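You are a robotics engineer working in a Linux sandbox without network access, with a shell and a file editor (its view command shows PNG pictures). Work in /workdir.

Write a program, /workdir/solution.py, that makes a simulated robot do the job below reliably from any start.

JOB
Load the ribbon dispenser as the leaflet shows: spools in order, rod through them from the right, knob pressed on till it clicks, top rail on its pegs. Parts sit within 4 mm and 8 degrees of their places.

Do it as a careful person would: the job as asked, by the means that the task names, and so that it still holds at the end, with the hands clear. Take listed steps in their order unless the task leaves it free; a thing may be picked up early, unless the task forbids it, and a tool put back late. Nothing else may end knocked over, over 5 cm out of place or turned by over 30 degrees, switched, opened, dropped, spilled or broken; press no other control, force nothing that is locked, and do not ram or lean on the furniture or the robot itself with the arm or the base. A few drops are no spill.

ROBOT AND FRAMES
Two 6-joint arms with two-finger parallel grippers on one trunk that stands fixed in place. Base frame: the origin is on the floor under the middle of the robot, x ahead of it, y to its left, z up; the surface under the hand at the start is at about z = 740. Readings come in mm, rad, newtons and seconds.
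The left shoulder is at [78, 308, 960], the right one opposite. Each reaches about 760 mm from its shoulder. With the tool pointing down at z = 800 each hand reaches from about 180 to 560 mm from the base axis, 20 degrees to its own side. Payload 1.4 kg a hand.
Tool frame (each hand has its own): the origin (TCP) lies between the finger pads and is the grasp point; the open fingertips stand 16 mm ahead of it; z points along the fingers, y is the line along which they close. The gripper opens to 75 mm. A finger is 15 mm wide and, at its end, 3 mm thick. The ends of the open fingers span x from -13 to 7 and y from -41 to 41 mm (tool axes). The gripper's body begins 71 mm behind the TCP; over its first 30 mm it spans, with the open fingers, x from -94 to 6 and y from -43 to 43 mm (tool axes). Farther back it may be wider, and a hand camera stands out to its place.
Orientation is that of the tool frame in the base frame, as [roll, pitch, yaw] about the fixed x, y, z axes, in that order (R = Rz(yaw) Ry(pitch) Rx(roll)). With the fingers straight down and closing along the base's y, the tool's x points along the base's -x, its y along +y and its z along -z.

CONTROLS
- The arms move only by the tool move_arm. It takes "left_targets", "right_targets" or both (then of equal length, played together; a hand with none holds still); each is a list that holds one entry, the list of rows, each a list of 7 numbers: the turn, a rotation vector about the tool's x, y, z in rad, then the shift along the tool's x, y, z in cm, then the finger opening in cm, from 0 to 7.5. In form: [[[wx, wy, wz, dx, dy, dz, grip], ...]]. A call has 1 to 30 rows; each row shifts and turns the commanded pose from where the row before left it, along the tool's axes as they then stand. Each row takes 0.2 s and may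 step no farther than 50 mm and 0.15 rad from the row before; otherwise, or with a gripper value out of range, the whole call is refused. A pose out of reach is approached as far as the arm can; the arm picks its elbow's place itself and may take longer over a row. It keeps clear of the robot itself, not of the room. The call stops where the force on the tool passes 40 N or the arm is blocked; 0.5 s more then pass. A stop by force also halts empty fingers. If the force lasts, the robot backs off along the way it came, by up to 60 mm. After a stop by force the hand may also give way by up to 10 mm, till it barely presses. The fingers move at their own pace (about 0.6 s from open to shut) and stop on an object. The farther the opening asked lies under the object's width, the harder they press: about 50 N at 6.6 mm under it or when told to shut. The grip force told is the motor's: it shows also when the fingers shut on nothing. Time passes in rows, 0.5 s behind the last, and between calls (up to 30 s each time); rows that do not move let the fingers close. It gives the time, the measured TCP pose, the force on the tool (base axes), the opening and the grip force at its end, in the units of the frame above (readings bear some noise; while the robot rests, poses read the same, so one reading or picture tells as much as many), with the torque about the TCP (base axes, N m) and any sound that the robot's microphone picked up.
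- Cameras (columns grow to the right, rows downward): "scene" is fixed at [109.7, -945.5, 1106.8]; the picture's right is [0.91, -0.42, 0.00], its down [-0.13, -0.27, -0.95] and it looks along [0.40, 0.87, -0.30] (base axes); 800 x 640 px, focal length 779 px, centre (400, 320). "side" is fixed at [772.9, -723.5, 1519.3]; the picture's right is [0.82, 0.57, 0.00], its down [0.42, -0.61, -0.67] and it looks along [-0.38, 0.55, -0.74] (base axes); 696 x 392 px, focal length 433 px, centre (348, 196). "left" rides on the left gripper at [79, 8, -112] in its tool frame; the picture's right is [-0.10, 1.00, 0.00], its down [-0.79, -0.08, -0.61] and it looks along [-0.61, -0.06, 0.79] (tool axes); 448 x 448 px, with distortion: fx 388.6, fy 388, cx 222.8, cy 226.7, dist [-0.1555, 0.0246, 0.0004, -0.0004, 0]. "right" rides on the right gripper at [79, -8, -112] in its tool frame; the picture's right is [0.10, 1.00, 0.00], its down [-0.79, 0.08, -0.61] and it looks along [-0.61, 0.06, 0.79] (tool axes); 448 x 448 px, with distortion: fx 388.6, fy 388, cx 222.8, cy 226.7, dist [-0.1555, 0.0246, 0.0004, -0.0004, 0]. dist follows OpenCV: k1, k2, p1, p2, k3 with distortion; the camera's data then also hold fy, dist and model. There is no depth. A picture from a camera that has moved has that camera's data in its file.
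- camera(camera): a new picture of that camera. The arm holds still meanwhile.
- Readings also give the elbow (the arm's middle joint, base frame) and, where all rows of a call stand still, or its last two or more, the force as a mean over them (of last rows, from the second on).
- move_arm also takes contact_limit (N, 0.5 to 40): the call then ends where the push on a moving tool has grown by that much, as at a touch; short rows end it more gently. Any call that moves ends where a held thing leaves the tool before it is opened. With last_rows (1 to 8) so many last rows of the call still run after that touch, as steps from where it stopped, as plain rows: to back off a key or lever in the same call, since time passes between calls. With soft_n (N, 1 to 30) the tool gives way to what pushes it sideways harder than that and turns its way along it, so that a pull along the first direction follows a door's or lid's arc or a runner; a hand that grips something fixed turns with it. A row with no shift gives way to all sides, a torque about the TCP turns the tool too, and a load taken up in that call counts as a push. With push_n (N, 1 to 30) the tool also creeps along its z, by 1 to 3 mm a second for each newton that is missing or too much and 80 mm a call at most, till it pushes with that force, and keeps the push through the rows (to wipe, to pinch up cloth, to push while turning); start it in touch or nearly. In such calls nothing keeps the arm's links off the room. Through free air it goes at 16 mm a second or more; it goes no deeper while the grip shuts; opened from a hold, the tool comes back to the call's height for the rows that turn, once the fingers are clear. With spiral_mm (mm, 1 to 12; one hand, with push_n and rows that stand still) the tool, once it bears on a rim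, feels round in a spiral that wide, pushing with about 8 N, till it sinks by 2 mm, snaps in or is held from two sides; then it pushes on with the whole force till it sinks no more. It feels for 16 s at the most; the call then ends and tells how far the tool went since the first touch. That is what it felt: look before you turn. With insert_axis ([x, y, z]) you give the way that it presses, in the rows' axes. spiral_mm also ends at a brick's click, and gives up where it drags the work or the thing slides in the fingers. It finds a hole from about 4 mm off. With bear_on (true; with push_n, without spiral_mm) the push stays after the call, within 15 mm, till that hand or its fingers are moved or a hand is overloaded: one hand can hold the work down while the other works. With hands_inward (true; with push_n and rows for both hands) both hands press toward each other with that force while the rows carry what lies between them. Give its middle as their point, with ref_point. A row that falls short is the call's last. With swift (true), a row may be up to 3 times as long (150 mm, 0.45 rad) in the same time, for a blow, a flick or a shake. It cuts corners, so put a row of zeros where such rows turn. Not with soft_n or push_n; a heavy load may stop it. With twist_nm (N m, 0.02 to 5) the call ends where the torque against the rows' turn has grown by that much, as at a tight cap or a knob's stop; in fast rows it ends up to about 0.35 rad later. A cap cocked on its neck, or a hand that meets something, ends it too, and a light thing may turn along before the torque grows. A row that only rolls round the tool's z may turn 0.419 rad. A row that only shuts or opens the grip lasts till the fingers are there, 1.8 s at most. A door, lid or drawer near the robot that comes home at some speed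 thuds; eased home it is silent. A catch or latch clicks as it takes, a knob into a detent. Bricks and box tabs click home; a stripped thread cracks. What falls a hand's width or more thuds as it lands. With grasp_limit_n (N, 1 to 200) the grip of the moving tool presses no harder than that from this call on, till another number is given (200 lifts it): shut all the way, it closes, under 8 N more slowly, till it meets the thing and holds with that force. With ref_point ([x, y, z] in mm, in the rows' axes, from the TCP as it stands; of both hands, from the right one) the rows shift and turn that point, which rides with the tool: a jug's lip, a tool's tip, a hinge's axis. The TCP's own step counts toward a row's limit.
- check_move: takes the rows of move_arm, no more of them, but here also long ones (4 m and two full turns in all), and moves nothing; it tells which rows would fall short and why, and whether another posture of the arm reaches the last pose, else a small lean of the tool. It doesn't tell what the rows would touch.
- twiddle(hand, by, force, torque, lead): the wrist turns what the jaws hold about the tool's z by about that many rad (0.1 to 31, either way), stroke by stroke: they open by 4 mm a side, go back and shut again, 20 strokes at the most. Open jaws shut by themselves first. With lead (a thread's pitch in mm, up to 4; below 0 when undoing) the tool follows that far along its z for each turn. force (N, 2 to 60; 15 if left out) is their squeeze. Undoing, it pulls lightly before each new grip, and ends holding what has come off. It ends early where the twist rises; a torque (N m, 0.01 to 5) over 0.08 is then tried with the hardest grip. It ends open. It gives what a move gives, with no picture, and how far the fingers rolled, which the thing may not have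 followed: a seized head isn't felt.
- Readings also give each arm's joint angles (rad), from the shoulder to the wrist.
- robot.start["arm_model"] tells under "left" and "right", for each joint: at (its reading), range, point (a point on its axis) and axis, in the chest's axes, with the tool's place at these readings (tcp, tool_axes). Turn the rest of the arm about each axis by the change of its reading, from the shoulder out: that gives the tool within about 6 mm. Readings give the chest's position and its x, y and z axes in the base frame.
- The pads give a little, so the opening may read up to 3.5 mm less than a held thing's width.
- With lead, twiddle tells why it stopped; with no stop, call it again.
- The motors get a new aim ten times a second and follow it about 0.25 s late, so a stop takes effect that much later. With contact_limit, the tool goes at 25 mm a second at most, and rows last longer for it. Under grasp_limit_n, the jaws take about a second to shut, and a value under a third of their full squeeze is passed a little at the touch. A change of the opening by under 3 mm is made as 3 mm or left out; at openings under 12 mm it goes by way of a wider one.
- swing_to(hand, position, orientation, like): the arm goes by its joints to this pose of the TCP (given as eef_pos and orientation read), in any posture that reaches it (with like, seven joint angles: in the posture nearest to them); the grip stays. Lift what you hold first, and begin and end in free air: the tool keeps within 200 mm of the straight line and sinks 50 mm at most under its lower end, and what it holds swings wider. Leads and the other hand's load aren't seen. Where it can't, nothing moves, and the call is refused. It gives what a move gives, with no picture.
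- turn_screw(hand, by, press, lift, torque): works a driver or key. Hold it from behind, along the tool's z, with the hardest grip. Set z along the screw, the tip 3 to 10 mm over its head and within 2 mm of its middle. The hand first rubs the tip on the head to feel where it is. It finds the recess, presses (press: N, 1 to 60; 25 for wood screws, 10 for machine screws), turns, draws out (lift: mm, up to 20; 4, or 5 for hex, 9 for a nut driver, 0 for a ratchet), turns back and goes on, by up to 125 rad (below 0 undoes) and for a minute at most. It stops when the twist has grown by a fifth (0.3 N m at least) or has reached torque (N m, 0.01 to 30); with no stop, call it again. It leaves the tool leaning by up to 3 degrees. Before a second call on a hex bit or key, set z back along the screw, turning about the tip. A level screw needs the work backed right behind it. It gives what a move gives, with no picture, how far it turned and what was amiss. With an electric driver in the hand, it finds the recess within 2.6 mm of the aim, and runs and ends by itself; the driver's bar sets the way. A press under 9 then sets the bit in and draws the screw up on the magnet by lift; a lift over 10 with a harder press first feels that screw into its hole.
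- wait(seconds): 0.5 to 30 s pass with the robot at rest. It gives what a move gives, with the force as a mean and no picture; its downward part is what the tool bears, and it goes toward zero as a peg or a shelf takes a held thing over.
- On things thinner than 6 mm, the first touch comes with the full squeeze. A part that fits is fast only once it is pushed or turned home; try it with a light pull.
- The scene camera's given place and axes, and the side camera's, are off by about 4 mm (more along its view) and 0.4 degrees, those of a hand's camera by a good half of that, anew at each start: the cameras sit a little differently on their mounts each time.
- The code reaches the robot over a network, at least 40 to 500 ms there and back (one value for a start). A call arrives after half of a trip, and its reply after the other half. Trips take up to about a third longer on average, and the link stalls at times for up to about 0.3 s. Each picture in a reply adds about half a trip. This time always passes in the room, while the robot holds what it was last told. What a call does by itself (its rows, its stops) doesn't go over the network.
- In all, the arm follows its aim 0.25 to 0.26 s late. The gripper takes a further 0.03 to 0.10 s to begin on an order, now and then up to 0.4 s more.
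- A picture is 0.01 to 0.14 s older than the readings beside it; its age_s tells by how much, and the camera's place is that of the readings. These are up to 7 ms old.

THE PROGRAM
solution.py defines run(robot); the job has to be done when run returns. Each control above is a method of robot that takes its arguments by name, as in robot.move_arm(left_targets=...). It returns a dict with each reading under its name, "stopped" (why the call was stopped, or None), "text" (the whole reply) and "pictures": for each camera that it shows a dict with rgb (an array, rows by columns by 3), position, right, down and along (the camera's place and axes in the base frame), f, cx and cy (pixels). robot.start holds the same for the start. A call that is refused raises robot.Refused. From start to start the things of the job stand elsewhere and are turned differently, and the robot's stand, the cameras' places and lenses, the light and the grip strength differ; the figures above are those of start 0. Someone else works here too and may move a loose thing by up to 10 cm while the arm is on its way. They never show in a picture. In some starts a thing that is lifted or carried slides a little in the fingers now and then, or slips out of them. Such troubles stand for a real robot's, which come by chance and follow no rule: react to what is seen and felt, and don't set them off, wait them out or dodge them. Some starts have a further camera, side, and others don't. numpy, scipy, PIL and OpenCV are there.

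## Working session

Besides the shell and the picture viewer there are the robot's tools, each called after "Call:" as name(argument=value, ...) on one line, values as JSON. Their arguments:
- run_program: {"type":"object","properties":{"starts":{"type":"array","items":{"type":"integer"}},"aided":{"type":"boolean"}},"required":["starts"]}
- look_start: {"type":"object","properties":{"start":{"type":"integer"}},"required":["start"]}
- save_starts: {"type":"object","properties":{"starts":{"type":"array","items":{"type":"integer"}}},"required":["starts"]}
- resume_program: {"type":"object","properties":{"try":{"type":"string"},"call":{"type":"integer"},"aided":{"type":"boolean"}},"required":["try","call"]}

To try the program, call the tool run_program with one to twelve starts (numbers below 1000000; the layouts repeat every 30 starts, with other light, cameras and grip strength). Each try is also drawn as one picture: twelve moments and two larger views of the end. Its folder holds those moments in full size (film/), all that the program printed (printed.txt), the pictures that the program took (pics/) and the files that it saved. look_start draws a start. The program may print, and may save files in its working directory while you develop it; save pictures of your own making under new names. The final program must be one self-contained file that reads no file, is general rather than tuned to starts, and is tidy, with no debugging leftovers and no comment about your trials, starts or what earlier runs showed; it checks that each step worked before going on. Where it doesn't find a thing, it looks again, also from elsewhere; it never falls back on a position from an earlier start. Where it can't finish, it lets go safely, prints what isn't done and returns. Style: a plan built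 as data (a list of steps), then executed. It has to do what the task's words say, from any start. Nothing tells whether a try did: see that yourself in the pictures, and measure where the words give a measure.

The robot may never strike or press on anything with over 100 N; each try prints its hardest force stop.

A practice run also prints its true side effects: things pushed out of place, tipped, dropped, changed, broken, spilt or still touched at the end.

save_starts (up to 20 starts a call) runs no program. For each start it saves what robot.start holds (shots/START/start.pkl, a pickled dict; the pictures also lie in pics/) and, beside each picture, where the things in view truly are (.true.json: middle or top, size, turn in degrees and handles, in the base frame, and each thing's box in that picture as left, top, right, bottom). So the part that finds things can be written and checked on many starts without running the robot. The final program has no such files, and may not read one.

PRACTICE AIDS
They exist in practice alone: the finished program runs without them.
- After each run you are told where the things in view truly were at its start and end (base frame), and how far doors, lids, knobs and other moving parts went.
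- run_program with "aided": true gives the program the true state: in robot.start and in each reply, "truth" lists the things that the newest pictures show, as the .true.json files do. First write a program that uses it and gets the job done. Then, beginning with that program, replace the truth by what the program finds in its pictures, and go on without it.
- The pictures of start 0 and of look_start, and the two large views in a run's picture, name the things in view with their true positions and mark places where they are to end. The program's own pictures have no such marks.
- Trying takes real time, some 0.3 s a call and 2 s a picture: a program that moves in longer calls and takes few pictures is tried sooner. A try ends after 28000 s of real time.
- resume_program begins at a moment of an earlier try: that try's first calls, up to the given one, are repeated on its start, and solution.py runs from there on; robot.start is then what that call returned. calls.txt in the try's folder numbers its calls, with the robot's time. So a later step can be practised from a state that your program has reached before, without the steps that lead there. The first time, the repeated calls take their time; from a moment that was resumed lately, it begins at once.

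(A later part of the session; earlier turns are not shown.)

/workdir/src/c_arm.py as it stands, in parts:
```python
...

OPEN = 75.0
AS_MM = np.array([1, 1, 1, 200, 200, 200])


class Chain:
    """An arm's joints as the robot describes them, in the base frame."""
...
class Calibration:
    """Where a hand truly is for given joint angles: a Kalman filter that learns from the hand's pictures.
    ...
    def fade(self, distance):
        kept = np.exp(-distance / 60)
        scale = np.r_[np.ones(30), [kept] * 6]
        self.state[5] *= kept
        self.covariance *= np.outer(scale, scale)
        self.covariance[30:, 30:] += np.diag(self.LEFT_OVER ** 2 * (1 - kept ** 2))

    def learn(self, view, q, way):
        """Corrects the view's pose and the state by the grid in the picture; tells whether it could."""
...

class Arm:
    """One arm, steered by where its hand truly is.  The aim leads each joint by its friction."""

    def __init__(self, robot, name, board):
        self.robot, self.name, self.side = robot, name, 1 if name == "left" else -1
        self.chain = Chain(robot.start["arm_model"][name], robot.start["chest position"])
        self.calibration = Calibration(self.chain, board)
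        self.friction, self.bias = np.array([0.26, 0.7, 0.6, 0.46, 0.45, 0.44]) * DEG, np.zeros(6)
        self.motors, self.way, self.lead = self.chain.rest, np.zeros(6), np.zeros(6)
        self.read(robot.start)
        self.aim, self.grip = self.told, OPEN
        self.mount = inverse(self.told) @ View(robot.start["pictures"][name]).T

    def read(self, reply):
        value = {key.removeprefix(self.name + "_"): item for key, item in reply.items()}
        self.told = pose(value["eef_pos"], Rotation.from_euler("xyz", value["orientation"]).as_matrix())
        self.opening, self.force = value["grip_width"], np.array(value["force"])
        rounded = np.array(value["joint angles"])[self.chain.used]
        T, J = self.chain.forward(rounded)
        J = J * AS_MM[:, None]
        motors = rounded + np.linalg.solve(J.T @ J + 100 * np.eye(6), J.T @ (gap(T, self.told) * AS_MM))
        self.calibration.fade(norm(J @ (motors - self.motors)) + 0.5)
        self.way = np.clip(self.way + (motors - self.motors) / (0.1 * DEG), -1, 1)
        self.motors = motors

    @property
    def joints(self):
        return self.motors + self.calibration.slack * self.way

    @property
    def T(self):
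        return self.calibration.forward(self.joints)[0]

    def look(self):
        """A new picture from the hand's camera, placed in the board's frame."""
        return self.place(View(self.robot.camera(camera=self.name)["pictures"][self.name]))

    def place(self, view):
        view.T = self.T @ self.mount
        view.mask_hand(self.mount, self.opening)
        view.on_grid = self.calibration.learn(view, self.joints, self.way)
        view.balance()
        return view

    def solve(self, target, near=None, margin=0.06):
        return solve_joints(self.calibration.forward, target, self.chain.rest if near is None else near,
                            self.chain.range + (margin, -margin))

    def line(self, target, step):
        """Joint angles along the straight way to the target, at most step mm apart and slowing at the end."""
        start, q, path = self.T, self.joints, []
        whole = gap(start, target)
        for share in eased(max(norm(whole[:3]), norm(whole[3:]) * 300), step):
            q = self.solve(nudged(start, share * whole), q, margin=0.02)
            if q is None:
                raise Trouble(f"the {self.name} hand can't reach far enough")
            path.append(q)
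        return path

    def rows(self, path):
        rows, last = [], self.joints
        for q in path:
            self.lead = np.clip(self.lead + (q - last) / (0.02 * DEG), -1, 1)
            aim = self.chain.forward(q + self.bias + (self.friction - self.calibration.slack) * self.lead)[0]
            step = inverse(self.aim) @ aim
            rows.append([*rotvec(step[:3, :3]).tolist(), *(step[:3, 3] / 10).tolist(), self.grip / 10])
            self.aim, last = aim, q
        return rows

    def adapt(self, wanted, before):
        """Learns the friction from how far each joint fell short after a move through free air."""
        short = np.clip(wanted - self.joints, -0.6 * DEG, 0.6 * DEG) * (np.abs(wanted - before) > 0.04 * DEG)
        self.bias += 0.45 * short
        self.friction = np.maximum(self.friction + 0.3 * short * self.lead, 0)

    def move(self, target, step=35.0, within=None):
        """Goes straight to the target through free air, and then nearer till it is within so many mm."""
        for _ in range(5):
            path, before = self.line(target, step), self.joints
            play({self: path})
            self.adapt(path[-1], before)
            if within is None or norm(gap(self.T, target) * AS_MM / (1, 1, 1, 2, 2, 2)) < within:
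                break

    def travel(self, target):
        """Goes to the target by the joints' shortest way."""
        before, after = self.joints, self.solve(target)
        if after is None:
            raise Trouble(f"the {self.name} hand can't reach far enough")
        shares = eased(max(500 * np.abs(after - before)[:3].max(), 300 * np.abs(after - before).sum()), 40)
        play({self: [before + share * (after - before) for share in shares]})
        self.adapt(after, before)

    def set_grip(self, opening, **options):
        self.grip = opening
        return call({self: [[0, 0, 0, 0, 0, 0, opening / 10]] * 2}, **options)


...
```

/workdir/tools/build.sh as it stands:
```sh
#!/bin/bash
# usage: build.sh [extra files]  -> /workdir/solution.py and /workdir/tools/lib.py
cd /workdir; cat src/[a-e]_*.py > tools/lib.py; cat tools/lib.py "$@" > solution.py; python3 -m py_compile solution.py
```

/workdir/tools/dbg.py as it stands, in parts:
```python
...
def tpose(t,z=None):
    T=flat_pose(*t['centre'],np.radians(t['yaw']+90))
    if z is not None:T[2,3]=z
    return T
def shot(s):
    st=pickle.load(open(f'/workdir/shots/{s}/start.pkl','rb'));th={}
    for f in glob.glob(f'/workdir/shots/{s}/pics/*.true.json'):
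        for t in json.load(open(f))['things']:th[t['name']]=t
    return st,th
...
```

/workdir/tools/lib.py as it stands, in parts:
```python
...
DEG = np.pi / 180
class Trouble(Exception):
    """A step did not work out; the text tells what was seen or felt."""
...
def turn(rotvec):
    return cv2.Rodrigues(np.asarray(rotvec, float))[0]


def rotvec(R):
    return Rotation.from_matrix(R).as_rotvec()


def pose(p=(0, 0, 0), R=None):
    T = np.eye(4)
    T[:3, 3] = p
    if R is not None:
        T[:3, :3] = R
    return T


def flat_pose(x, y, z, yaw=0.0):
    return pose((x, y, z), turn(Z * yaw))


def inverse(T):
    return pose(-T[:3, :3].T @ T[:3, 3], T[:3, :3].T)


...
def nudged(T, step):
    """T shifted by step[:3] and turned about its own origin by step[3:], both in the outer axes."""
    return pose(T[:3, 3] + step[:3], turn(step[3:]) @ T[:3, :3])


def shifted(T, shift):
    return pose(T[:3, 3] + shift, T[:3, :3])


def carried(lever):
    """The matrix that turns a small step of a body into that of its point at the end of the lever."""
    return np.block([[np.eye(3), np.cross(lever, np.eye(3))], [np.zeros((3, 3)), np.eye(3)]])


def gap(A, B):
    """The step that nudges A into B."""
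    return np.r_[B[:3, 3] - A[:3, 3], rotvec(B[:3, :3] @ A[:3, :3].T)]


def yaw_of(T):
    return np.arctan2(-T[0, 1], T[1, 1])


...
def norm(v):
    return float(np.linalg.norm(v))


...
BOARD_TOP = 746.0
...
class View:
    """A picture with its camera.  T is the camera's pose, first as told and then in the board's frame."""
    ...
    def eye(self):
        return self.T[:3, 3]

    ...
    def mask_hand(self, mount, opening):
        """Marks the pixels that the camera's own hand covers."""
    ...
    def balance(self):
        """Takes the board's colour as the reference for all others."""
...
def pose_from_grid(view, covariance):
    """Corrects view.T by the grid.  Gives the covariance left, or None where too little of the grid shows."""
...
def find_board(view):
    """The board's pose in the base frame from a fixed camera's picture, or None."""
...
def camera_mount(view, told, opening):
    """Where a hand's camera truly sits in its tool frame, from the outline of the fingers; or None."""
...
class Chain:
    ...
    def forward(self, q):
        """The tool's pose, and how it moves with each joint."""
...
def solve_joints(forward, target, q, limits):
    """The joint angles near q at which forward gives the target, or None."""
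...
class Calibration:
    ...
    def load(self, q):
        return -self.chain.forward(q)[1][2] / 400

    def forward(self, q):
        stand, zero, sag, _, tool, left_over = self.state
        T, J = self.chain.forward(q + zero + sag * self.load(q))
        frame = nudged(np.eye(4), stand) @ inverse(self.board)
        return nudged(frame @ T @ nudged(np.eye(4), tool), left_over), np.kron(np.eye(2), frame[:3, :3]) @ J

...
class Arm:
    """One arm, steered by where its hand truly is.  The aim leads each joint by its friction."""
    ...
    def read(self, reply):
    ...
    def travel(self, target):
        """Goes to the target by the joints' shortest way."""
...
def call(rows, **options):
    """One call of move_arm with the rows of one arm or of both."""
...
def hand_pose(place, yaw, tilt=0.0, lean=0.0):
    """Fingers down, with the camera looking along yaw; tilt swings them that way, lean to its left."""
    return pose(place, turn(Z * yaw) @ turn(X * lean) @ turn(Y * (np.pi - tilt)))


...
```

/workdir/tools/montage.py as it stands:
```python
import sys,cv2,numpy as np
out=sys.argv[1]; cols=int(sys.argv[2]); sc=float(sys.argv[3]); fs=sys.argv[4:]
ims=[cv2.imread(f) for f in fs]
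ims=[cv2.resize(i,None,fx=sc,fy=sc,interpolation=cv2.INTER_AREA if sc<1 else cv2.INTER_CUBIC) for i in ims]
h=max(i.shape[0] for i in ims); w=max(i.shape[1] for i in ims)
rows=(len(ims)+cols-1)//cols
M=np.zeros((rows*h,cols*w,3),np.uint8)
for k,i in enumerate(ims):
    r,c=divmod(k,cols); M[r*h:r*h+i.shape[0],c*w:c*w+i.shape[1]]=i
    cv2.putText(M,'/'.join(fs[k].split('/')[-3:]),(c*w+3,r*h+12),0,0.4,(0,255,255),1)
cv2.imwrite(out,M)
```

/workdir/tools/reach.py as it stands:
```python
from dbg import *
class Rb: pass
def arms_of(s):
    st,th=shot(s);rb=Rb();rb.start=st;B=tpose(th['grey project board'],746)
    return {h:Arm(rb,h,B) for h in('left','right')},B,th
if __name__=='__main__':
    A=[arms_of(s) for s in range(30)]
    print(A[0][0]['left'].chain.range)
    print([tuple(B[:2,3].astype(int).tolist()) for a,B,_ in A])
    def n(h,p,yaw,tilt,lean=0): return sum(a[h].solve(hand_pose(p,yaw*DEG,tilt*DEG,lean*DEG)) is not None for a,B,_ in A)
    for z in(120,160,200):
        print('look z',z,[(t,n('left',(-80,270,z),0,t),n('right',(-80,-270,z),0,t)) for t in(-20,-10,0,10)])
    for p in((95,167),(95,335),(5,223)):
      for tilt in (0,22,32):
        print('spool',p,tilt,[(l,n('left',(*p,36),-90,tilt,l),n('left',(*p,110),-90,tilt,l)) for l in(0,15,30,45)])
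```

Call:
run_program(starts=[0], aided=true)

```text
start 0: the program ran to its end; ended at 153 s after 69 calls; force stops 0; side effects: none; picture: runs/008_start0/film.png
truly, at the start (base frame, mm): ribbon dispenser middle [433.0, -196.0, 789.0], turned 86.0 degrees; red satin spool middle [499.0, 106.0, 774.0], turned -115.0 degrees; black satin spool middle [409.0, 50.0, 774.0], turned -114.0 degrees; pink satin spool middle [498.0, -6.0, 774.0], turned -113.0 degrees; green satin spool middle [499.0, 162.0, 774.0], turned -116.0 degrees; white satin spool middle [409.0, 106.0, 774.0], turned -115.0 degrees; blue satin spool middle [499.0, 50.0, 774.0], turned -114.0 degrees; spool rod middle [513.0, -413.0, 766.0], turned -180.0 degrees; red top rail middle [303.0, -413.0, 757.0], turned -90.0 degrees; red end knob middle [309.0, 27.0, 763.0], turned -90.0 degrees; grey project board middle [403.0, -173.0, 753.0], turned -90.0 degrees; yellow satin spool middle [409.0, 162.0, 774.0], turned -116.0 degrees; ribbon dispenser leaflet middle [732.0, -259.0, 873.0], turned -78.0 degrees
truly, at the end (base frame, mm): ribbon dispenser middle [433.0, -196.0, 789.0], turned 86.0 degrees; red satin spool middle [499.0, 106.0, 774.0], turned -115.0 degrees; black satin spool middle [409.0, 50.0, 774.0], turned -114.0 degrees; pink satin spool middle [498.0, -6.0, 774.0], turned -113.0 degrees; green satin spool middle [499.0, 162.0, 774.0], turned -116.0 degrees; white satin spool middle [409.0, 106.0, 774.0], turned -115.0 degrees; blue satin spool middle [499.0, 50.0, 774.0], turned -114.0 degrees; spool rod middle [513.0, -413.0, 766.0], turned -180.0 degrees; red top rail middle [303.0, -413.0, 757.0], turned -90.0 degrees; red end knob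 middle [309.0, 27.0, 763.0], turned -90.0 degrees; yellow satin spool middle [409.0, 162.0, 774.0], turned -116.0 degrees; grey project board middle [403.0, -173.0, 753.0], turned -90.0 degrees; ribbon dispenser leaflet middle [732.0, -259.0, 873.0], turned -78.0 degrees
```

```bash
cd /workdir && python3 - <<'E'
import pickle,numpy as np
np.set_printoptions(precision=2,suppress=True,linewidth=170,floatmode='fixed',sign=' ')
for t,tm,q,m in pickle.load(open('runs/008_start0/log.pkl','rb')): print(t.ljust(6),'%5.1f %5.2f'%(tm,q), q-m)
E
```

```text
pre      9.0 -2.00 [-0.27 -1.26 -0.82 -0.59 -0.45 -0.40]
up      10.1 -1.80 [-0.10 -0.88 -0.39 -0.27 -0.28 -0.24]
up      11.2 -1.60 [ 0.01 -0.72 -0.24 -0.12 -0.00 -0.01]
up      12.2 -1.40 [ 0.11 -0.53 -0.07  0.03  0.15  0.22]
up      13.3 -1.20 [ 0.13 -0.38  0.15 -0.01  0.03  0.37]
up      14.3 -1.00 [ 0.32 -0.19  0.35  0.20  0.22  0.56]
up      15.4 -0.80 [ 0.24  0.03  0.56  0.41  0.23  0.54]
up      16.4 -0.60 [ 0.27  0.27  0.54  0.24  0.28  0.30]
up      17.5 -0.40 [ 0.34  0.46  0.73  0.53  0.45  0.25]
up      18.6 -0.20 [ 0.33  0.62  0.89  0.60  0.45  0.46]
up      19.6 -0.00 [ 0.24  0.53  0.50  0.13  0.48  0.41]
up      20.7  0.20 [ 0.39  0.71  0.58  0.25  0.67  0.56]
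up      21.7  0.40 [ 0.42  0.59  0.55  0.24  0.68  0.32]
up      22.8  0.60 [ 0.46  0.76  0.73  0.38  0.66  0.50]
w       24.1  0.60 [ 0.46  0.74  0.70  0.37  0.66  0.51]
w       25.5  0.60 [ 0.45  0.74  0.68  0.35  0.66  0.49]
w       27.3  0.60 [ 0.44  0.71  0.64  0.34  0.66  0.48]
w       30.2  0.60 [ 0.36  0.72  0.64  0.36  0.65  0.40]
w       35.0  0.60 [ 0.33  0.71  0.62  0.36  0.65  0.37]
down    36.0  0.40 [ 0.13  0.49  0.39  0.15  0.45  0.17]
down    37.1  0.20 [ 0.01  0.28  0.03 -0.10  0.09  0.02]
down    38.2  0.00 [-0.07  0.17 -0.03 -0.16 -0.03 -0.21]
down    39.2 -0.20 [-0.17 -0.02  0.08  0.12 -0.17 -0.38]
down    40.3 -0.40 [-0.37 -0.24 -0.13 -0.11 -0.48 -0.57]
down    41.4 -0.60 [-0.22 -0.44 -0.27 -0.24 -0.38 -0.50]
down    42.4 -0.80 [-0.18 -0.63 -0.26 -0.30 -0.32 -0.03]
down    43.5 -1.00 [-0.19 -0.71 -0.37 -0.39 -0.38 -0.15]
down    44.5 -1.20 [-0.25 -0.91 -0.64 -0.67 -0.45 -0.32]
down    45.6 -1.40 [-0.29 -0.55 -0.19 -0.06 -0.48 -0.62]
down    46.6 -1.60 [-0.42 -0.76 -0.34 -0.22 -0.67 -0.76]
w       48.0 -1.60 [-0.42 -0.76 -0.36 -0.24 -0.67 -0.76]
w       49.4 -1.60 [-0.41 -0.75 -0.35 -0.24 -0.67 -0.74]
w       51.2 -1.60 [-0.41 -0.75 -0.35 -0.24 -0.67 -0.74]
w       54.0 -1.60 [-0.41 -0.72 -0.35 -0.28 -0.67 -0.75]
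w       58.9 -1.60 [-0.39 -0.70 -0.35 -0.30 -0.67 -0.72]
step    60.1  2.00 [ 0.49  0.95  0.98  0.69  0.50  0.68]
w       61.5  2.00 [ 0.36  1.00  1.06  0.75  0.49  0.55]
w       62.8  2.00 [ 0.35  0.97  1.02  0.74  0.49  0.54]
w       64.7  2.00 [ 0.34  0.95  0.99  0.70  0.50  0.64]
w       67.5  2.00 [ 0.31  0.92  0.92  0.67  0.50  0.62]
w       72.3  2.00 [ 0.31  0.94  0.93  0.66  0.49  0.62]
step    73.6 -2.00 [-0.16 -1.00 -0.48 -0.44 -0.41 -0.10]
w       75.0 -2.00 [-0.16 -0.99 -0.44 -0.39 -0.48 -0.21]
w       76.3 -2.00 [-0.15 -0.97 -0.40 -0.38 -0.48 -0.20]
w       78.1 -2.00 [-0.13 -0.96 -0.40 -0.39 -0.48 -0.19]
w       81.0 -2.00 [-0.12 -0.95 -0.39 -0.39 -0.48 -0.17]
w       85.8 -2.00 [-0.11 -0.93 -0.35 -0.38 -0.47 -0.16]
slow    90.8  2.00 [ 0.30  0.81  0.92  0.52  0.50  0.19]
w       92.1  2.00 [ 0.27  0.77  0.75  0.40  0.49  0.16]
w       94.0  2.00 [ 0.25  0.77  0.74  0.40  0.49  0.15]
w       98.8  2.00 [ 0.23  0.69  0.56  0.26  0.50  0.24]
slow   103.7 -2.00 [-0.34 -0.95 -0.45 -0.39 -0.44 -0.30]
w      105.0 -2.00 [-0.35 -0.96 -0.46 -0.37 -0.51 -0.42]
w      106.9 -2.00 [-0.34 -0.95 -0.45 -0.37 -0.51 -0.40]
w      111.7 -2.00 [-0.31 -0.94 -0.45 -0.40 -0.50 -0.37]
dither 115.8  0.00 [-0.01  0.19  0.07 -0.26  0.04  0.01]
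w      117.1  0.00 [-0.01  0.19  0.07 -0.26  0.04  0.01]
w      122.0  0.00 [-0.00  0.18  0.02 -0.29  0.04  0.01]
dither 126.0  0.70 [-0.07  0.19  0.21 -0.04  0.00 -0.08]
w      127.4  0.70 [-0.07  0.19  0.21 -0.04  0.00 -0.08]
w      132.2  0.70 [-0.06  0.17  0.18 -0.05  0.00 -0.07]
dither 136.3  0.00 [-0.02 -0.35 -0.04  0.00 -0.08  0.06]
w      137.6  0.00 [-0.02 -0.35 -0.04  0.00 -0.08  0.06]
w      142.5  0.00 [-0.02 -0.34 -0.05 -0.02 -0.08  0.06]
dither 146.5 -0.50 [-0.07 -0.28  0.15 -0.12 -0.06  0.00]
w      147.9 -0.50 [-0.07 -0.28  0.14 -0.14 -0.06 -0.00]
w      152.7 -0.50 [-0.07 -0.29  0.09 -0.18 -0.06  0.01]
```

```bash
cd /workdir && cat > tmp/exp3.py <<'E'


import pickle
np.set_printoptions(precision=2,suppress=True,linewidth=170,floatmode='fixed',sign=' ')
def run(robot):
    B=flat_pose(403,-100,746);rng=np.random.default_rng(0)
    a=Arm(robot,'left',B);L={}
    a.travel(hand_pose((-30,100,140),-90*DEG,20*DEG))
    r=robot.swing_to(hand='left',position=a.aim[:3,3].tolist(),orientation=Rotation.from_matrix(a.aim[:3,:3]).as_euler('xyz').tolist());a.read(r)
    q0=solve_joints(a.chain.forward,a.aim,a.motors,a.chain.range);band=np.array([.32,.8,-.6,.46,.5,.46])*DEG
    def cmd(qs):
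        rows=[]
        for q in qs:
            aim=a.chain.forward(q)[0];s=inverse(a.aim)@aim;rows.append([*rotvec(s[:3,:3]).tolist(),*(s[:3,3]/10).tolist(),7.5]);a.aim=aim
        call({a:rows})
    for hold,c0,c1,n in((1,2,.3,14),(1,3,.3,14),(1,3,.3,29),(2,1.6,.3,14),(2,1.6,.3,28),(2,2.4,.3,28),(3,1.6,.3,27)):
        E=[];P=[]
        for k in range(8):
            q=q0+rng.normal(size=6)*.5*DEG
            cmd([q+band*A*(-1)**k for k,A in enumerate(np.linspace(c0,c1,n//hold)) for _ in range(hold)]+[q])
            E.append((q-a.motors)/DEG);P.append(a.aim[:3,3]-a.told[:3,3])
        print((hold,c0,c1,n),'mean',np.mean(E,0),'sd',np.std(E,0),'tcp',np.mean(P,0),np.std(P,0))
E
tools/build.sh tmp/exp3.py
```

```text
(no output)
```

Call:
run_program(starts=[0,7], aided=true)

```text
start 0: the program ran to its end; ended at 316 s after 59 calls; force stops 0; side effects: none; picture: runs/009_start0/film.png
truly, at the start (base frame, mm): ribbon dispenser middle [433.0, -196.0, 789.0], turned 86.0 degrees; red satin spool middle [499.0, 106.0, 774.0], turned -115.0 degrees; black satin spool middle [409.0, 50.0, 774.0], turned -114.0 degrees; pink satin spool middle [498.0, -6.0, 774.0], turned -113.0 degrees; green satin spool middle [499.0, 162.0, 774.0], turned -116.0 degrees; white satin spool middle [409.0, 106.0, 774.0], turned -115.0 degrees; blue satin spool middle [499.0, 50.0, 774.0], turned -114.0 degrees; spool rod middle [513.0, -413.0, 766.0], turned -180.0 degrees; red top rail middle [303.0, -413.0, 757.0], turned -90.0 degrees; red end knob middle [309.0, 27.0, 763.0], turned -90.0 degrees; grey project board middle [403.0, -173.0, 753.0], turned -90.0 degrees; yellow satin spool middle [409.0, 162.0, 774.0], turned -116.0 degrees; ribbon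 dispenser leaflet middle [732.0, -259.0, 873.0], turned -78.0 degrees
truly, at the end (base frame, mm): ribbon dispenser middle [433.0, -196.0, 789.0], turned 86.0 degrees; red satin spool middle [499.0, 106.0, 774.0], turned -115.0 degrees; black satin spool middle [409.0, 50.0, 774.0], turned -114.0 degrees; pink satin spool middle [498.0, -6.0, 774.0], turned -113.0 degrees; green satin spool middle [499.0, 162.0, 774.0], turned -116.0 degrees; white satin spool middle [409.0, 106.0, 774.0], turned -115.0 degrees; blue satin spool middle [499.0, 50.0, 774.0], turned -114.0 degrees; spool rod middle [513.0, -413.0, 766.0], turned -180.0 degrees; red top rail middle [303.0, -413.0, 757.0], turned -90.0 degrees; red end knob middle [309.0, 27.0, 763.0], turned -90.0 degrees; yellow satin spool middle [409.0, 162.0, 774.0], turned -116.0 degrees; grey project board middle [403.0, -173.0, 753.0], turned -90.0 degrees; ribbon dispenser leaflet middle [732.0, -259.0, 873.0], turned -78.0 degrees
(1, 2, 0.3, 14) mean [-0.08 -0.11 -0.03 -0.07 -0.07 -0.10] sd [ 0.07  0.13  0.16  0.18  0.07  0.11] tcp [ 0.81 -0.14  1.01] [ 0.79  0.61  1.07]
(1, 3, 0.3, 14) mean [-0.10 -0.04 -0.05 -0.20 -0.01 -0.06] sd [ 0.04  0.09  0.13  0.21  0.04  0.12] tcp [ 1.43 -0.27  0.62] [ 0.39  0.38  0.54]
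(1, 3, 0.3, 29) mean [-0.06 -0.07 -0.15  0.00 -0.01  0.04] sd [ 0.04  0.06  0.14  0.16  0.07  0.14] tcp [ 0.92 -0.26  1.23] [ 0.36  0.35  0.48]
(2, 1.6, 0.3, 14) mean [-0.07 -0.24 -0.01 -0.03  0.03 -0.03] sd [ 0.07  0.17  0.14  0.16  0.04  0.07] tcp [ 0.81  0.13  1.85] [ 0.36  0.56  1.06]
(2, 1.6, 0.3, 28) mean [-0.06 -0.05 -0.09 -0.04 -0.04 -0.04] sd [ 0.04  0.09  0.14  0.11  0.04  0.09] tcp [ 0.77 -0.26  0.83] [ 0.56  0.54  0.84]
(2, 2.4, 0.3, 28) mean [ 0.00  0.07 -0.15 -0.06 -0.01  0.00] sd [ 0.04  0.14  0.18  0.12  0.08  0.06] tcp [ 0.68 -0.67  0.23] [ 0.69  0.52  0.97]
(3, 1.6, 0.3, 27) mean [-0.04  0.08 -0.18  0.02  0.00  0.04] sd [ 0.10  0.10  0.20  0.18  0.08  0.08] tcp [ 0.71 -0.28  0.28] [ 0.77  0.42  0.79]

start 7: the program ran to its end; ended at 301 s after 59 calls; force stops 0; side effects: none; picture: runs/009_start7/film.png
truly, at the start (base frame, mm): ribbon dispenser middle [422.0, -130.0, 789.0], turned 56.0 degrees; red satin spool middle [541.0, 132.0, 774.0], turned -158.0 degrees; black satin spool middle [450.0, 78.0, 774.0], turned -158.0 degrees; pink satin spool middle [538.0, 20.0, 774.0], turned -158.0 degrees; green satin spool middle [543.0, 188.0, 774.0], turned -158.0 degrees; white satin spool middle [451.0, 134.0, 774.0], turned -158.0 degrees; blue satin spool middle [540.0, 76.0, 774.0], turned -158.0 degrees; spool rod middle [540.0, -388.0, 766.0], turned 179.0 degrees; red top rail middle [330.0, -381.0, 757.0], turned -92.0 degrees; red end knob middle [349.0, 59.0, 763.0], turned -91.0 degrees; grey project board middle [438.0, -144.0, 753.0], turned -92.0 degrees; yellow satin spool middle [453.0, 190.0, 774.0], turned -158.0 degrees
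truly, at the end (base frame, mm): ribbon dispenser middle [422.0, -130.0, 789.0], turned 56.0 degrees; red satin spool middle [541.0, 132.0, 774.0], turned -158.0 degrees; black satin spool middle [450.0, 78.0, 774.0], turned -158.0 degrees; pink satin spool middle [538.0, 20.0, 774.0], turned -158.0 degrees; green satin spool middle [543.0, 188.0, 774.0], turned -158.0 degrees; white satin spool middle [451.0, 134.0, 774.0], turned -158.0 degrees; blue satin spool middle [540.0, 76.0, 774.0], turned -158.0 degrees; spool rod middle [540.0, -388.0, 766.0], turned 179.0 degrees; red top rail middle [330.0, -381.0, 757.0], turned -92.0 degrees; red end knob middle [349.0, 59.0, 763.0], turned -91.0 degrees; grey project board middle [438.0, -144.0, 753.0], turned -92.0 degrees; yellow satin spool middle [453.0, 190.0, 774.0], turned -158.0 degrees; ribbon dispenser leaflet middle [760.0, -106.0, 873.0], turned -93.0 degrees
(1, 2, 0.3, 14) mean [-0.04 -0.08 -0.04 -0.08 -0.07 -0.09] sd [ 0.09  0.11  0.09  0.07  0.04  0.09] tcp [ 0.61 -0.41  0.87] [ 0.46  0.65  0.99]
(1, 3, 0.3, 14) mean [-0.09 -0.16  0.01 -0.12  0.00 -0.08] sd [ 0.05  0.11  0.15  0.07  0.04  0.06] tcp [ 1.00  0.03  1.17] [ 0.49  0.47  0.74]
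(1, 3, 0.3, 29) mean [-0.04  0.00 -0.25  0.11  0.00 -0.06] sd [ 0.05  0.10  0.18  0.16  0.07  0.13] tcp [ 0.90 -0.35  1.14] [ 0.37  0.48  0.48]
(2, 1.6, 0.3, 14) mean [-0.09 -0.17 -0.21  0.19 -0.02 -0.11] sd [ 0.05  0.18  0.27  0.19  0.05  0.05] tcp [ 0.91  0.15  2.15] [ 0.82  0.35  1.06]
(2, 1.6, 0.3, 28) mean [-0.04 -0.06 -0.17  0.13  0.04 -0.07] sd [ 0.07  0.10  0.17  0.17  0.09  0.11] tcp [ 0.63  0.01  1.18] [ 0.72  0.42  0.43]
(2, 2.4, 0.3, 28) mean [-0.06 -0.05 -0.23  0.14 -0.06 -0.13] sd [ 0.05  0.13  0.23  0.18  0.07  0.13] tcp [ 0.79 -0.26  1.43] [ 0.59  0.24  0.73]
(3, 1.6, 0.3, 27) mean [-0.06  0.04 -0.40  0.26  0.01 -0.06] sd [ 0.05  0.10  0.08  0.15  0.05  0.10] tcp [ 1.06 -0.28  1.51] [ 0.34  0.43  0.84]
```

```bash
cd /workdir
python3 - <<'E'
s=open('src/c_arm.py').read()
i=s.index('class Arm:')
s=s[:i]+'''class Arm:
    """One arm, steered by where its hand truly is."""

    def __init__(self, robot, name, board):
        self.robot, self.name, self.side = robot, name, 1 if name == "left" else -1
        self.chain = Chain(robot.start["arm_model"][name], robot.start["chest position"])
        self.calibration = Calibration(self.chain, board)
        self.motors, self.way, self.lead, self.bias = self.chain.rest, np.zeros(6), np.zeros(6), np.zeros(6)
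        self.read(robot.start)
        self.aim, self.goal, self.grip = self.told, self.joints, OPEN
        self.mount = inverse(self.told) @ View(robot.start["pictures"][name]).T

    def read(self, reply):
        value = {key.removeprefix(self.name + "_"): item for key, item in reply.items()}
        self.told = pose(value["eef_pos"], Rotation.from_euler("xyz", value["orientation"]).as_matrix())
        self.opening, self.force = value["grip_width"], np.array(value["force"])
        rounded = np.array(value["joint angles"])[self.chain.used]
        T, J = self.chain.forward(rounded)
        J = J * AS_MM[:, None]
        motors = rounded + np.linalg.solve(J.T @ J + 100 * np.eye(6), J.T @ (gap(T, self.told) * AS_MM))
        self.calibration.fade(norm(J @ (motors - self.motors)) + 0.5)
        self.way = np.clip(self.way + (motors - self.motors) / (0.1 * DEG), -1, 1)
        self.motors = motors

    @property
    def joints(self):
        return self.motors + self.calibration.slack * self.way

    @property
    def T(self):
        return self.calibration.forward(self.joints)[0]

    def look(self):
        """A new picture from the hand's camera, placed in the board's frame."""
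        view = View(self.robot.camera(camera=self.name)["pictures"][self.name])
        view.T = self.T @ self.mount
        view.mask_hand(self.mount, self.opening)
        view.on_grid = self.calibration.learn(view, self.joints, self.way)
        view.balance()
        return view

    def solve(self, target, near=None, margin=0.08):
        return solve_joints(self.calibration.forward, target, self.chain.rest if near is None else near,
                            self.chain.range + (margin, -margin))

    def reaches(self, *targets):
        return all(self.solve(target) is not None for target in targets)

    def line(self, target, step):
        """Joint angles along the straight way to the target, at most step mm apart."""
        start, q, path = self.calibration.forward(self.goal)[0], self.goal, []
        whole = gap(start, target)
        for share in eased(max(norm(whole[:3]), norm(whole[3:]) * 300), step):
            q = self.solve(nudged(start, share * whole), q, margin=0.02)
            if q is None:
                raise Trouble(f"the {self.name} hand can't reach far enough")
            path.append(q)
        return path

    def swing(self, target):
        """Joint angles along the joints' own way to the target."""
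        last = self.solve(target, margin=0.02)
        if last is None:
            raise Trouble(f"the {self.name} hand can't reach far enough")
        change = last - self.goal
        return [self.goal + share * change for share in eased(400 * norm(change), 45)]

    def led(self, path):
        """Aims for the motors that lead each joint along the path by its friction."""
        aims = []
        for q in path:
            self.lead = np.clip(self.lead + (q - self.goal) / (0.05 * DEG), -1, 1)
            aims.append(q + (FRICTION - self.calibration.slack) * self.lead)
            self.goal = q
        return aims

    def shaken(self, path, strength):
        """Aims along the path with a tremor that keeps the joints from sticking and then dies away."""
        swings = np.r_[[strength] * (len(path) - 1), np.linspace(strength, 0.5, 12), 0]
        swings *= (-1) ** np.arange(len(swings))[::-1]
        self.goal, self.lead = path[-1], np.zeros(6)
        return [q + self.bias + swing * FRICTION * (1, 1, -1, 1, 1, 1)
                for q, swing in zip(path + path[-1:] * 12, swings)]

    def rows(self, aims):
        rows = []
        for q in aims:
            start = self.aim
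            whole = gap(start, self.chain.forward(q)[0])
            count = int(max(norm(whole[:3]) / 48, norm(whole[3:]) / 0.145)) + 1
            for k in range(count):
                aim = nudged(start, whole * (k + 1) / count)
                step, self.aim = inverse(self.aim) @ aim, aim
                rows.append([*rotvec(step[:3, :3]).tolist(), *(step[:3, 3] / 10).tolist(), self.grip / 10])
        return rows

    def move(self, *targets, step=35.0):
        """Goes straight from target to target."""
        play({self: [aim for target in targets for aim in self.led(self.line(target, step))]})

    def ease(self, target, step=1.5, strength=2.0):
        """Goes slowly and straight to the target, trembling, so that what it holds can find its way."""
        play({self: self.shaken(self.line(target, step), strength)})
        self.way = np.zeros(6)

    def settle(self, target, within=0.8):
        """Comes to rest at a near target in free air, as close as the joints allow."""
        for _ in range(4):
            self.ease(target, 6.0, 2.8)
            self.bias += 0.6 * np.clip(self.goal - self.joints, -0.5 * DEG, 0.5 * DEG)
            if norm(gap(self.T, target) * (1, 1, 0.6, 80, 80, 80)) < within:
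                break

    def set_grip(self, opening, **options):
        self.grip = opening
        play({self: self.rows([])}, **options)


def eased(length, step):
    """Shares of a way, at most step mm apart, that start and end gently."""
    count = int(np.ceil(1.5 * length / step + 0.01))
    times = np.arange(1, count + 1) / count
    return times * times * (3 - 2 * times)


def call(rows, **options):
    """One call of move_arm with the rows of one arm or of both; gives the reply's text."""
    robot = next(iter(rows)).robot
    reply = robot.move_arm(**{f"{arm.name}_targets": [part] for arm, part in rows.items()}, **options)
    for arm in rows:
        arm.read(reply)
        if reply["stopped"]:
            arm.aim, arm.goal = arm.told, arm.joints
    if reply["stopped"]:
        raise Trouble(f"the move was stopped: {reply['stopped']}")
    return reply["text"]


def play(aims, **options):
    """Sends one arm or both together through their motors' aims; gives the text of the replies."""
    rows = {arm: arm.rows(part) for arm, part in aims.items()}
    count = max(map(len, rows.values()))
    rows = {arm: part + [[0] * 6 + [arm.grip / 10]] * (count - len(part)) for arm, part in rows.items()}
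    return " ".join(call({arm: part[k:k + 30] for arm, part in rows.items()}, **options) for k in range(0, count, 30))


def hand_pose(place, yaw, tilt=0.0, lean=0.0):
    """Fingers down, with the camera looking along yaw; tilt swings them that way, lean to the left of it."""
    return pose(place, turn(Z * yaw) @ turn(X * lean) @ turn(Y * (np.pi - tilt)))


def view_pose(spot, distance, yaw, tilt=0.0, lean=0.0):
    """The hand's pose from which its camera sees the spot at that distance, clear of the fingers."""
    return hand_pose(spot, yaw, tilt, lean) @ pose((0.39 * distance - 79, 0, 112 - 0.92 * distance))
'''
s=s.replace('''        self.grip = opening
        play({self: self.rows([])}, **options)''','''        self.grip = opening
        call({self: [[0] * 6 + [opening / 10]] * 2}, **options)''')
s=s.replace("OPEN = 75.0\n","OPEN = 75.0\nFRICTION = np.array([0.3, 0.8, 0.6, 0.46, 0.48, 0.45]) * DEG\n")
open('src/c_arm.py','w').write(s)
E
cat > tools/reach2.py <<'E'
from reach import *
A=[arms_of(s) for s in range(30)]
def n(h,*Ts): return sum(a[h].reaches(*Ts) for a,B,_ in A)
for sp,d,yaw,tilt in(((70,310,0),290,0,0),((70,310,0),290,0,10),((0,290,0),300,-90,0),((0,290,0),300,-90,10),((0,170,0),300,-90,10),((0,40,0),300,-90,10),((0,40,0),300,-90,20),((0,0,0),320,-90,20)):
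    print(sp,d,yaw,tilt,view_pose(sp,d,yaw*DEG,tilt*DEG)[:3,3],[(l,n('left',view_pose(sp,d,yaw*DEG,tilt*DEG,l*DEG*(yaw!=0))),n('right',view_pose(np.array(sp)*(1,-1,1),d,-yaw*DEG,tilt*DEG,-l*DEG*(yaw!=0)))) for l in(0,15,30)])
for tilt in(20,30,42):
    print('rod pick',tilt,[(l,n('right',*[hand_pose((110,-345,z),90*DEG,tilt*DEG,-l*DEG) for z in(24,80)])) for l in(-30,-15,0,10,20,30,45)])
for tilt in(30,42):
    print('knob pick',tilt,[(l,n('left',*[hand_pose((-95,206,z),-90*DEG,tilt*DEG,l*DEG) for z in(21,90)])) for l in(-15,0,15)])
for tilt in(0,20):
    print('rail pick',tilt,[(l,n('right',*[hand_pose((-100,-260,z),90*DEG,tilt*DEG,l*DEG) for z in(21,110)])) for l in(0,)])
E
tools/build.sh; cd tools; python3 reach2.py
```

```text
(70, 310, 0) 290 0 0 [ 35.9 310.  154.8] [(0, 22, 23), (15, 22, 23), (30, 22, 23)]
(70, 310, 0) 290 0 10 [  9.54 310.   146.53] [(0, 30, 30), (15, 30, 30), (30, 30, 30)]
(0, 290, 0) 300 -90 0 [ -0. 328. 164.] [(0, 30, 26), (15, 30, 22), (30, 30, 15)]
(0, 290, 0) 300 -90 10 [ -0.   355.9  154.91] [(0, 30, 16), (15, 30, 14), (30, 30, 9)]
(0, 170, 0) 300 -90 10 [ -0.   235.9  154.91] [(0, 30, 30), (15, 30, 29), (30, 30, 26)]
(0, 40, 0) 300 -90 10 [ -0.   105.9  154.91] [(0, 25, 30), (15, 30, 30), (30, 30, 30)]
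(0, 40, 0) 300 -90 20 [ -0.   131.8  141.11] [(0, 30, 30), (15, 30, 30), (30, 30, 30)]
(0, 0, 0) 320 -90 20 [ -0.   105.42 155.74] [(0, 28, 30), (15, 30, 30), (30, 30, 30)]
rod pick 20 [(-30, 0), (-15, 1), (0, 15), (10, 16), (20, 15), (30, 15), (45, 15)]
rod pick 30 [(-30, 0), (-15, 0), (0, 8), (10, 9), (20, 9), (30, 9), (45, 9)]
rod pick 42 [(-30, 0), (-15, 0), (0, 2), (10, 3), (20, 3), (30, 2), (45, 3)]
knob pick 30 [(-15, 30), (0, 30), (15, 29)]
knob pick 42 [(-15, 30), (0, 30), (15, 29)]
rail pick 0 [(0, 29)]
rail pick 20 [(0, 21)]
```

```bash
cd /workdir && cat > tools/reach2.py <<'E'
from reach import *
A=[arms_of(s) for s in range(30)]
def n(h,*Ts): return sum(a[h].reaches(*Ts) for a,B,_ in A)
print([(shot(s)[0]['pictures']['scene']['position'],shot(s)[0]['pictures']['scene']['f']) for s in range(0,30,4)])
for tilt in(10,0,-15,-30):
    print('rod pick',tilt,[(l,n('right',*[hand_pose((110,-345,z),-90*DEG,tilt*DEG,l*DEG) for z in(24,80)])) for l in(0,15,30,45)])
for yaw in(90,-90):
  for tilt in(-20,-10,0,10):
    print('rail pick',yaw,tilt,[(l,n('right',*[hand_pose((-100,-240+l,z),yaw*DEG,tilt*DEG) for z in(21,110)])) for l in(-20,0,20)])
def ok(a,x,y):
    L,R=a['left'],a['right'];out=''
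    out+='S' if any(L.reaches(*[hand_pose((x,y-60,z),-90*DEG,32*DEG,l*DEG) for z in(48,100)],*[hand_pose((x,y+67,z),-90*DEG,0,l*DEG) for z in(48,125)]) for l in(0,)) else 's' if L.reaches(*[hand_pose((x,y-60,z),-90*DEG,32*DEG,15*DEG) for z in(48,100)],*[hand_pose((x,y+67,z),-90*DEG,0,15*DEG) for z in(48,125)]) else '.'
    out+='K' if L.reaches(hand_pose((x,y+110,45),-90*DEG,42*DEG)) else '.'
    out+=next((c for c,t in zip('RrT',(0,-15,-30)) if R.reaches(*[hand_pose((x,y-d,45),-90*DEG,t*DEG) for d in(80,330)])),'.')
    out+='L' if R.reaches(*[hand_pose((x,y,z),90*DEG) for z in(85,120)]) else '.'
    return out
for s in(0,3,8,9,13,15,16,23):
    a,B,_=A[s];print(s,B[:2,3],'   y=60 30 0 -30 -60')
    for x in(30,-10,-50,-90):print('  ',x,[ok(a,x,y) for y in(60,30,0,-30,-60)])
E
cd tools; python3 reach2.py
```

```text
[(array([ 109.7, -945.5, 1106.8]), 779.1), (array([ 110.7, -826.4, 1163.4]), 764.7), (array([   2.8, -704.2, 1221.9]), 834.8), (array([ 321.2, -862.5, 1178.8]), 771.6), (array([ -12.1, -923.9, 1251.3]), 879.2), (array([-120.9, -813.5, 1176.2]), 789.2), (array([  88.1, -802.4, 1083.6]), 833.4), (array([ -69.8, -789. , 1197.2]), 830.8)]
rod pick 10 [(0, 24), (15, 30), (30, 30), (45, 30)]
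rod pick 0 [(0, 20), (15, 30), (30, 30), (45, 30)]
rod pick -15 [(0, 17), (15, 28), (30, 30), (45, 30)]
rod pick -30 [(0, 6), (15, 22), (30, 27), (45, 29)]
rail pick 90 -20 [(-20, 30), (0, 30), (20, 30)]
rail pick 90 -10 [(-20, 30), (0, 30), (20, 30)]
rail pick 90 0 [(-20, 29), (0, 30), (20, 30)]
rail pick 90 10 [(-20, 26), (0, 28), (20, 29)]
rail pick -90 -20 [(-20, 30), (0, 30), (20, 30)]
rail pick -90 -10 [(-20, 30), (0, 30), (20, 30)]
rail pick -90 0 [(-20, 30), (0, 30), (20, 30)]
rail pick -90 10 [(-20, 30), (0, 30), (20, 30)]
0 [ 403. -173.]    y=60 30 0 -30 -60
   30 ['sKRL', '.KRL', '.KRL', '.KRL', '.KRL']
   -10 ['sKRL', 'sKRL', '.KRL', '.KRL', '.KRL']
   -50 ['SKRL', 'sKRL', 'sKRL', '.KRL', '.KRL']
   -90 ['SKRL', 'SKRL', 'sKRL', '.KRL', '.KRL']
3 [485. -10.]    y=60 30 0 -30 -60
   30 ['sKr.', 'sKR.', 'sKR.', 'sKR.', '.KR.']
   -10 ['SKr.', 'SKR.', 'sKR.', 'sKR.', 'sKRL']
   -50 ['SKT.', 'SKr.', 'SKRL', 'SKRL', 'sKRL']
   -90 ['SK..', 'SKrL', 'SKRL', 'SKRL', 'SKRL']
8 [491. -27.]    y=60 30 0 -30 -60
   30 ['sKR.', 'sKR.', 'sKR.', '.KR.', '.KR.']
   -10 ['SKr.', 'sKR.', 'sKR.', 'sKR.', 'sKRL']
   -50 ['SKr.', 'SKr.', 'SKRL', 'sKRL', 'sKRL']
   -90 ['SKT.', 'SKrL', 'SKRL', 'SKRL', 'SKRL']
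9 [ 428. -209.]    y=60 30 0 -30 -60
   30 ['.KRL', '.KRL', '.KRL', '.KRL', '.K.L']
   -10 ['.KRL', '.KRL', '.KRL', '.KRL', '.KRL']
   -50 ['sKRL', '.KRL', '.KRL', '.KRL', '.KRL']
   -90 ['sKRL', 'sKRL', '.KRL', '.KRL', '.KRL']
13 [ 448. -185.]    y=60 30 0 -30 -60
   30 ['.KRL', '.KRL', '.KRL', '.KRL', '.K.L']
   -10 ['sKRL', '.KRL', '.KRL', '.KRL', '.KRL']
   -50 ['sKRL', '.KRL', '.KRL', '.KRL', '.KRL']
   -90 ['SKRL', 'sKRL', '.KRL', '.KRL', '.KRL']
15 [384. -10.]    y=60 30 0 -30 -60
   30 ['SK..', 'SKT.', 'SKrL', 'SKRL', 'SKRL']
   -10 ['SK..', 'SK.L', 'SKrL', 'SKrL', 'SKRL']
   -50 ['SK.L', 'SK.L', 'SKTL', 'SKrL', 'SKRL']
   -90 ['SK.L', 'SK.L', 'SK.L', 'SKTL', 'SKrL']
16 [ 408. -194.]    y=60 30 0 -30 -60
   30 ['.KRL', '.KRL', '.KRL', '.KRL', '.KRL']
   -10 ['sKRL', '.KRL', '.KRL', '.KRL', '.KRL']
   -50 ['sKRL', 'sKRL', '.KRL', '.KRL', '.KRL']
   -90 ['SKRL', 'sKRL', 'sKRL', '.KRL', '.KRL']
23 [312. -49.]    y=60 30 0 -30 -60
   30 ['SKTL', 'SKrL', 'SKRL', 'SKRL', 'SKRL']
   -10 ['SK.L', 'SKTL', 'SKrL', 'SKRL', 'SKRL']
   -50 ['SK.L', 'SKTL', 'SKrL', 'SKrL', 'SKRL']
   -90 ['SK.L', 'SK.L', 'SKTL', 'SKrL', 'SKRL']
```

```bash
cd /workdir
ls runs/006_start0/pics/*.png | tr '\n' ' ' | sed 's#runs/006_start0/pics/##g'; python3 tools/montage.py tmp/a.png 3 1 runs/006_start0/pics/{004_left,006_left,008_left}.png $(ls runs/006_start0/pics/*right.png | sed -n '2p;3p;8p')
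```

```text
000_left.png 000_right.png 000_scene.png 000_side.png 004_left.png 007_left.png 009_left.png 015_left.png 021_left.png 027_left.png 033_left.png 039_left.png 045_left.png 051_left.png 057_left.png 063_left.png 069_left.png 075_left.png 080_left.png 086_left.png 092_left.png 098_left.png 112_right.png 115_right.png 117_right.png 121_right.png 128_right.png 137_right.png 139_right.png 144_right.png [ WARN:0@0.013] global loadsave.cpp:275 findDecoder imread_('runs/006_start0/pics/006_left.png'): can't open/read file: check file path/integrity
[ WARN:0@0.013] global loadsave.cpp:275 findDecoder imread_('runs/006_start0/pics/008_left.png'): can't open/read file: check file path/integrity
Traceback (most recent call last):
  File "/workdir/tools/montage.py", line 4, in <module>
    ims=[cv2.resize(i,None,fx=sc,fy=sc,interpolation=cv2.INTER_AREA if sc<1 else cv2.INTER_CUBIC) for i in ims]
         ~~~~~~~~~~^^^^^^^^^^^^^^^^^^^^^^^^^^^^^^^^^^^^^^^^^^^^^^^^^^^^^^^^^^^^^^^^^^^^^^^^^^^^^^
cv2.error: OpenCV(4.12.0) /io/opencv/modules/imgproc/src/resize.cpp:4208: error: (-215:Assertion failed) !ssize.empty() in function 'resize'
```

View /workdir/tmp/a.png

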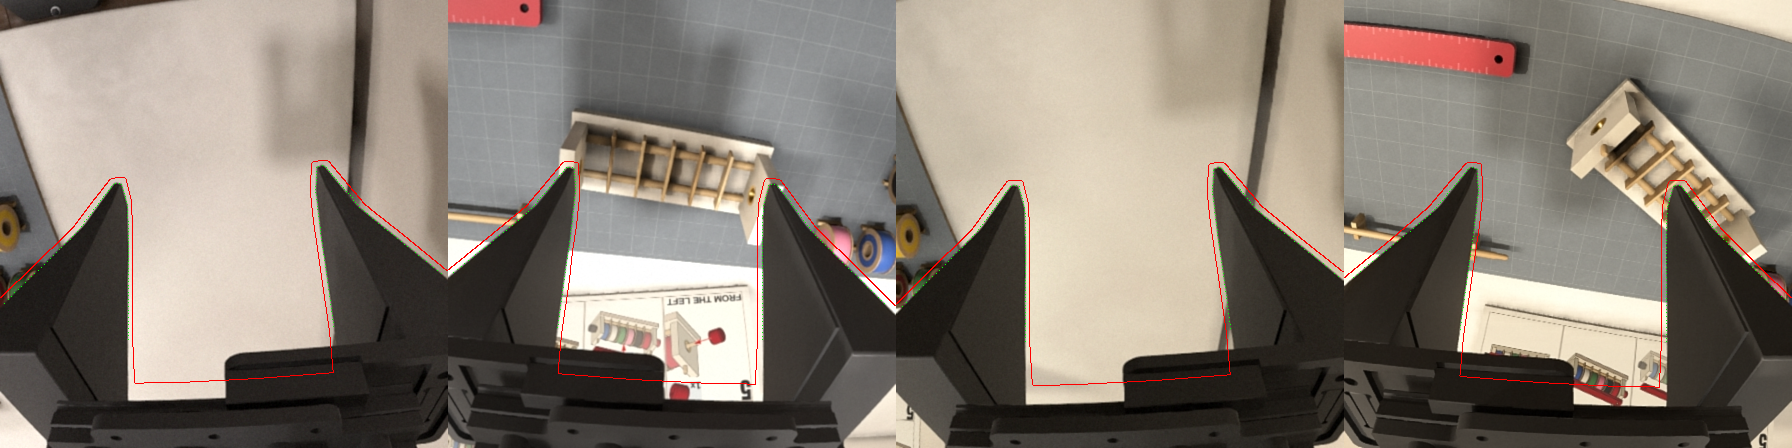

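```bash
cd /workdir && cat > src/d_job.py <<'E'


# -------------------------------------------------------------------------------------------- the bench

class Bench:
    """The two arms, the fixed camera and what is known of the parts."""

    def __init__(self, robot):
        self.robot = robot
        self.places = {}

    def scene(self):
        view = View(self.robot.camera(camera="scene")["pictures"]["scene"])
        view.T = self.scene_pose
        view.balance()
        return view


def sight(arm, spot, distance, yaws):
    """A pose within reach from which the arm's camera sees the spot."""
    for tilt, lean in ((10, 0), (20, 0), (0, 0), (15, 15), (15, -15), (-10, 0), (30, 0), (30, 30), (30, -30)):
        for yaw in yaws:
            T = view_pose(spot, distance, yaw, tilt * DEG, lean * DEG)
            if arm.reaches(T):
                return T
    raise Trouble(f"the {arm.name} hand finds no place to look from")


def get_bearings(bench):
    view = View(bench.robot.start["pictures"]["scene"])
    board = find_board(view)
    view.T = inverse(board) @ view.T
    doubt = carried(view.eye) @ np.diag(np.square([8, 8, 4, 0.01, 0.01, 0.02])) @ carried(view.eye).T
    told = board @ view.T
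    pose_from_grid(view, doubt + np.diag(np.square([4, 4, 4, 0.005, 0.005, 0.005])))
    board, bench.scene_pose = told @ inverse(view.T), view.T
    bench.board = board = flat_pose(*board[:2, 3], BOARD_TOP, yaw_of(board))
    bench.left, bench.right = arms = [Arm(bench.robot, name, board) for name in ("left", "right")]
    for arm in arms:
        arm.mount = camera_mount(View(bench.robot.start["pictures"][arm.name]), arm.mount, arm.opening)
    bench.views = []
    for x, y, yaws in ((70, 310, (0,)), (-70, 260, (90, 0, -90)), (50, 190, (90, 45)), (0, 45, (90,))):
        play({arm: arm.led(arm.swing(sight(arm, (x, y * arm.side, 0), 300, -arm.side * DEG * np.array(yaws))))
              for arm in arms})
        bench.views += [arm.look() for arm in arms]
E
cat > src/z_debug.py <<'E'


import pickle
np.set_printoptions(precision=2,suppress=True,linewidth=170)
U=np.array([1,1,1,57.3,57.3,57.3])
SAVED=[]
def keep(v,tag=''):
    w=View.__new__(View);w.__dict__=dict(v.__dict__,maps={},rgb=v.rgb.astype('u1'),tag=tag)
    pickle.dump(w.__dict__,open('v%03d.pkl'%len(SAVED),'wb'));SAVED.append(tag)
_look=Arm.look
def look(self):
    b=self.T;v=_look(self);v.hand=self.T;v.opening=self.opening;v.mount=self.mount;keep(v,self.name);print('  look',len(SAVED)-1,self.name,v.on_grid,gap(b,self.T)*U,'at',self.T[:3,3]);return v
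Arm.look=look
_scene=Bench.scene
def scene(self):
    v=_scene(self);keep(v,'scene');print('  scene',len(SAVED)-1);return v
Bench.scene=scene
E
cat > tmp/exp4.py <<'E'
def run(robot):
    b=Bench(robot);get_bearings(b);b.scene();L,R=b.left,b.right
    pickle.dump(robot.start['truth'],open('truth.pkl','wb'))
    if abs(robot.start['left_eef_pos'][0]-289.8)>.2:return
    for a,sp,yaw,tilt in((L,(5,335,20),-90,42),(L,(5,223,20),0,45),(L,(-95,200,10),-90,30),(L,(-95,200,10),0,45),(R,(110,-330,15),0,45),(R,(110,-330,15),-90,0),(R,(-100,-300,10),0,45)):
        T=view_pose(sp,210,yaw*DEG,tilt*DEG)
        if not a.reaches(T):print('no',sp);continue
        a.move(shifted(a.T,Z*(130-a.T[2,3])));play({a:a.led(a.swing(shifted(T,Z*50)))});a.move(T);a.settle(T);print('settled',gap(T,a.T)*U);a.look()
E
cat >> tools/dbg.py <<'E'
def load(run,k):
    v=View.__new__(View);v.__dict__=pickle.load(open(f'/workdir/runs/{run}/v{k:03d}.pkl','rb'));v.rgb=v.rgb.astype('f4');return v
def truth(run):
    th={t['name']:t for t in pickle.load(open(f'/workdir/runs/{run}/truth.pkl','rb'))};B=tpose(th['grey project board'],746)
    return {k:inverse(B)@tpose(t,746 if k=='ribbon dispenser' else None) for k,t in th.items()}
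E
tools/build.sh src/z_debug.py tmp/exp4.py
```

```text
(no output)
```

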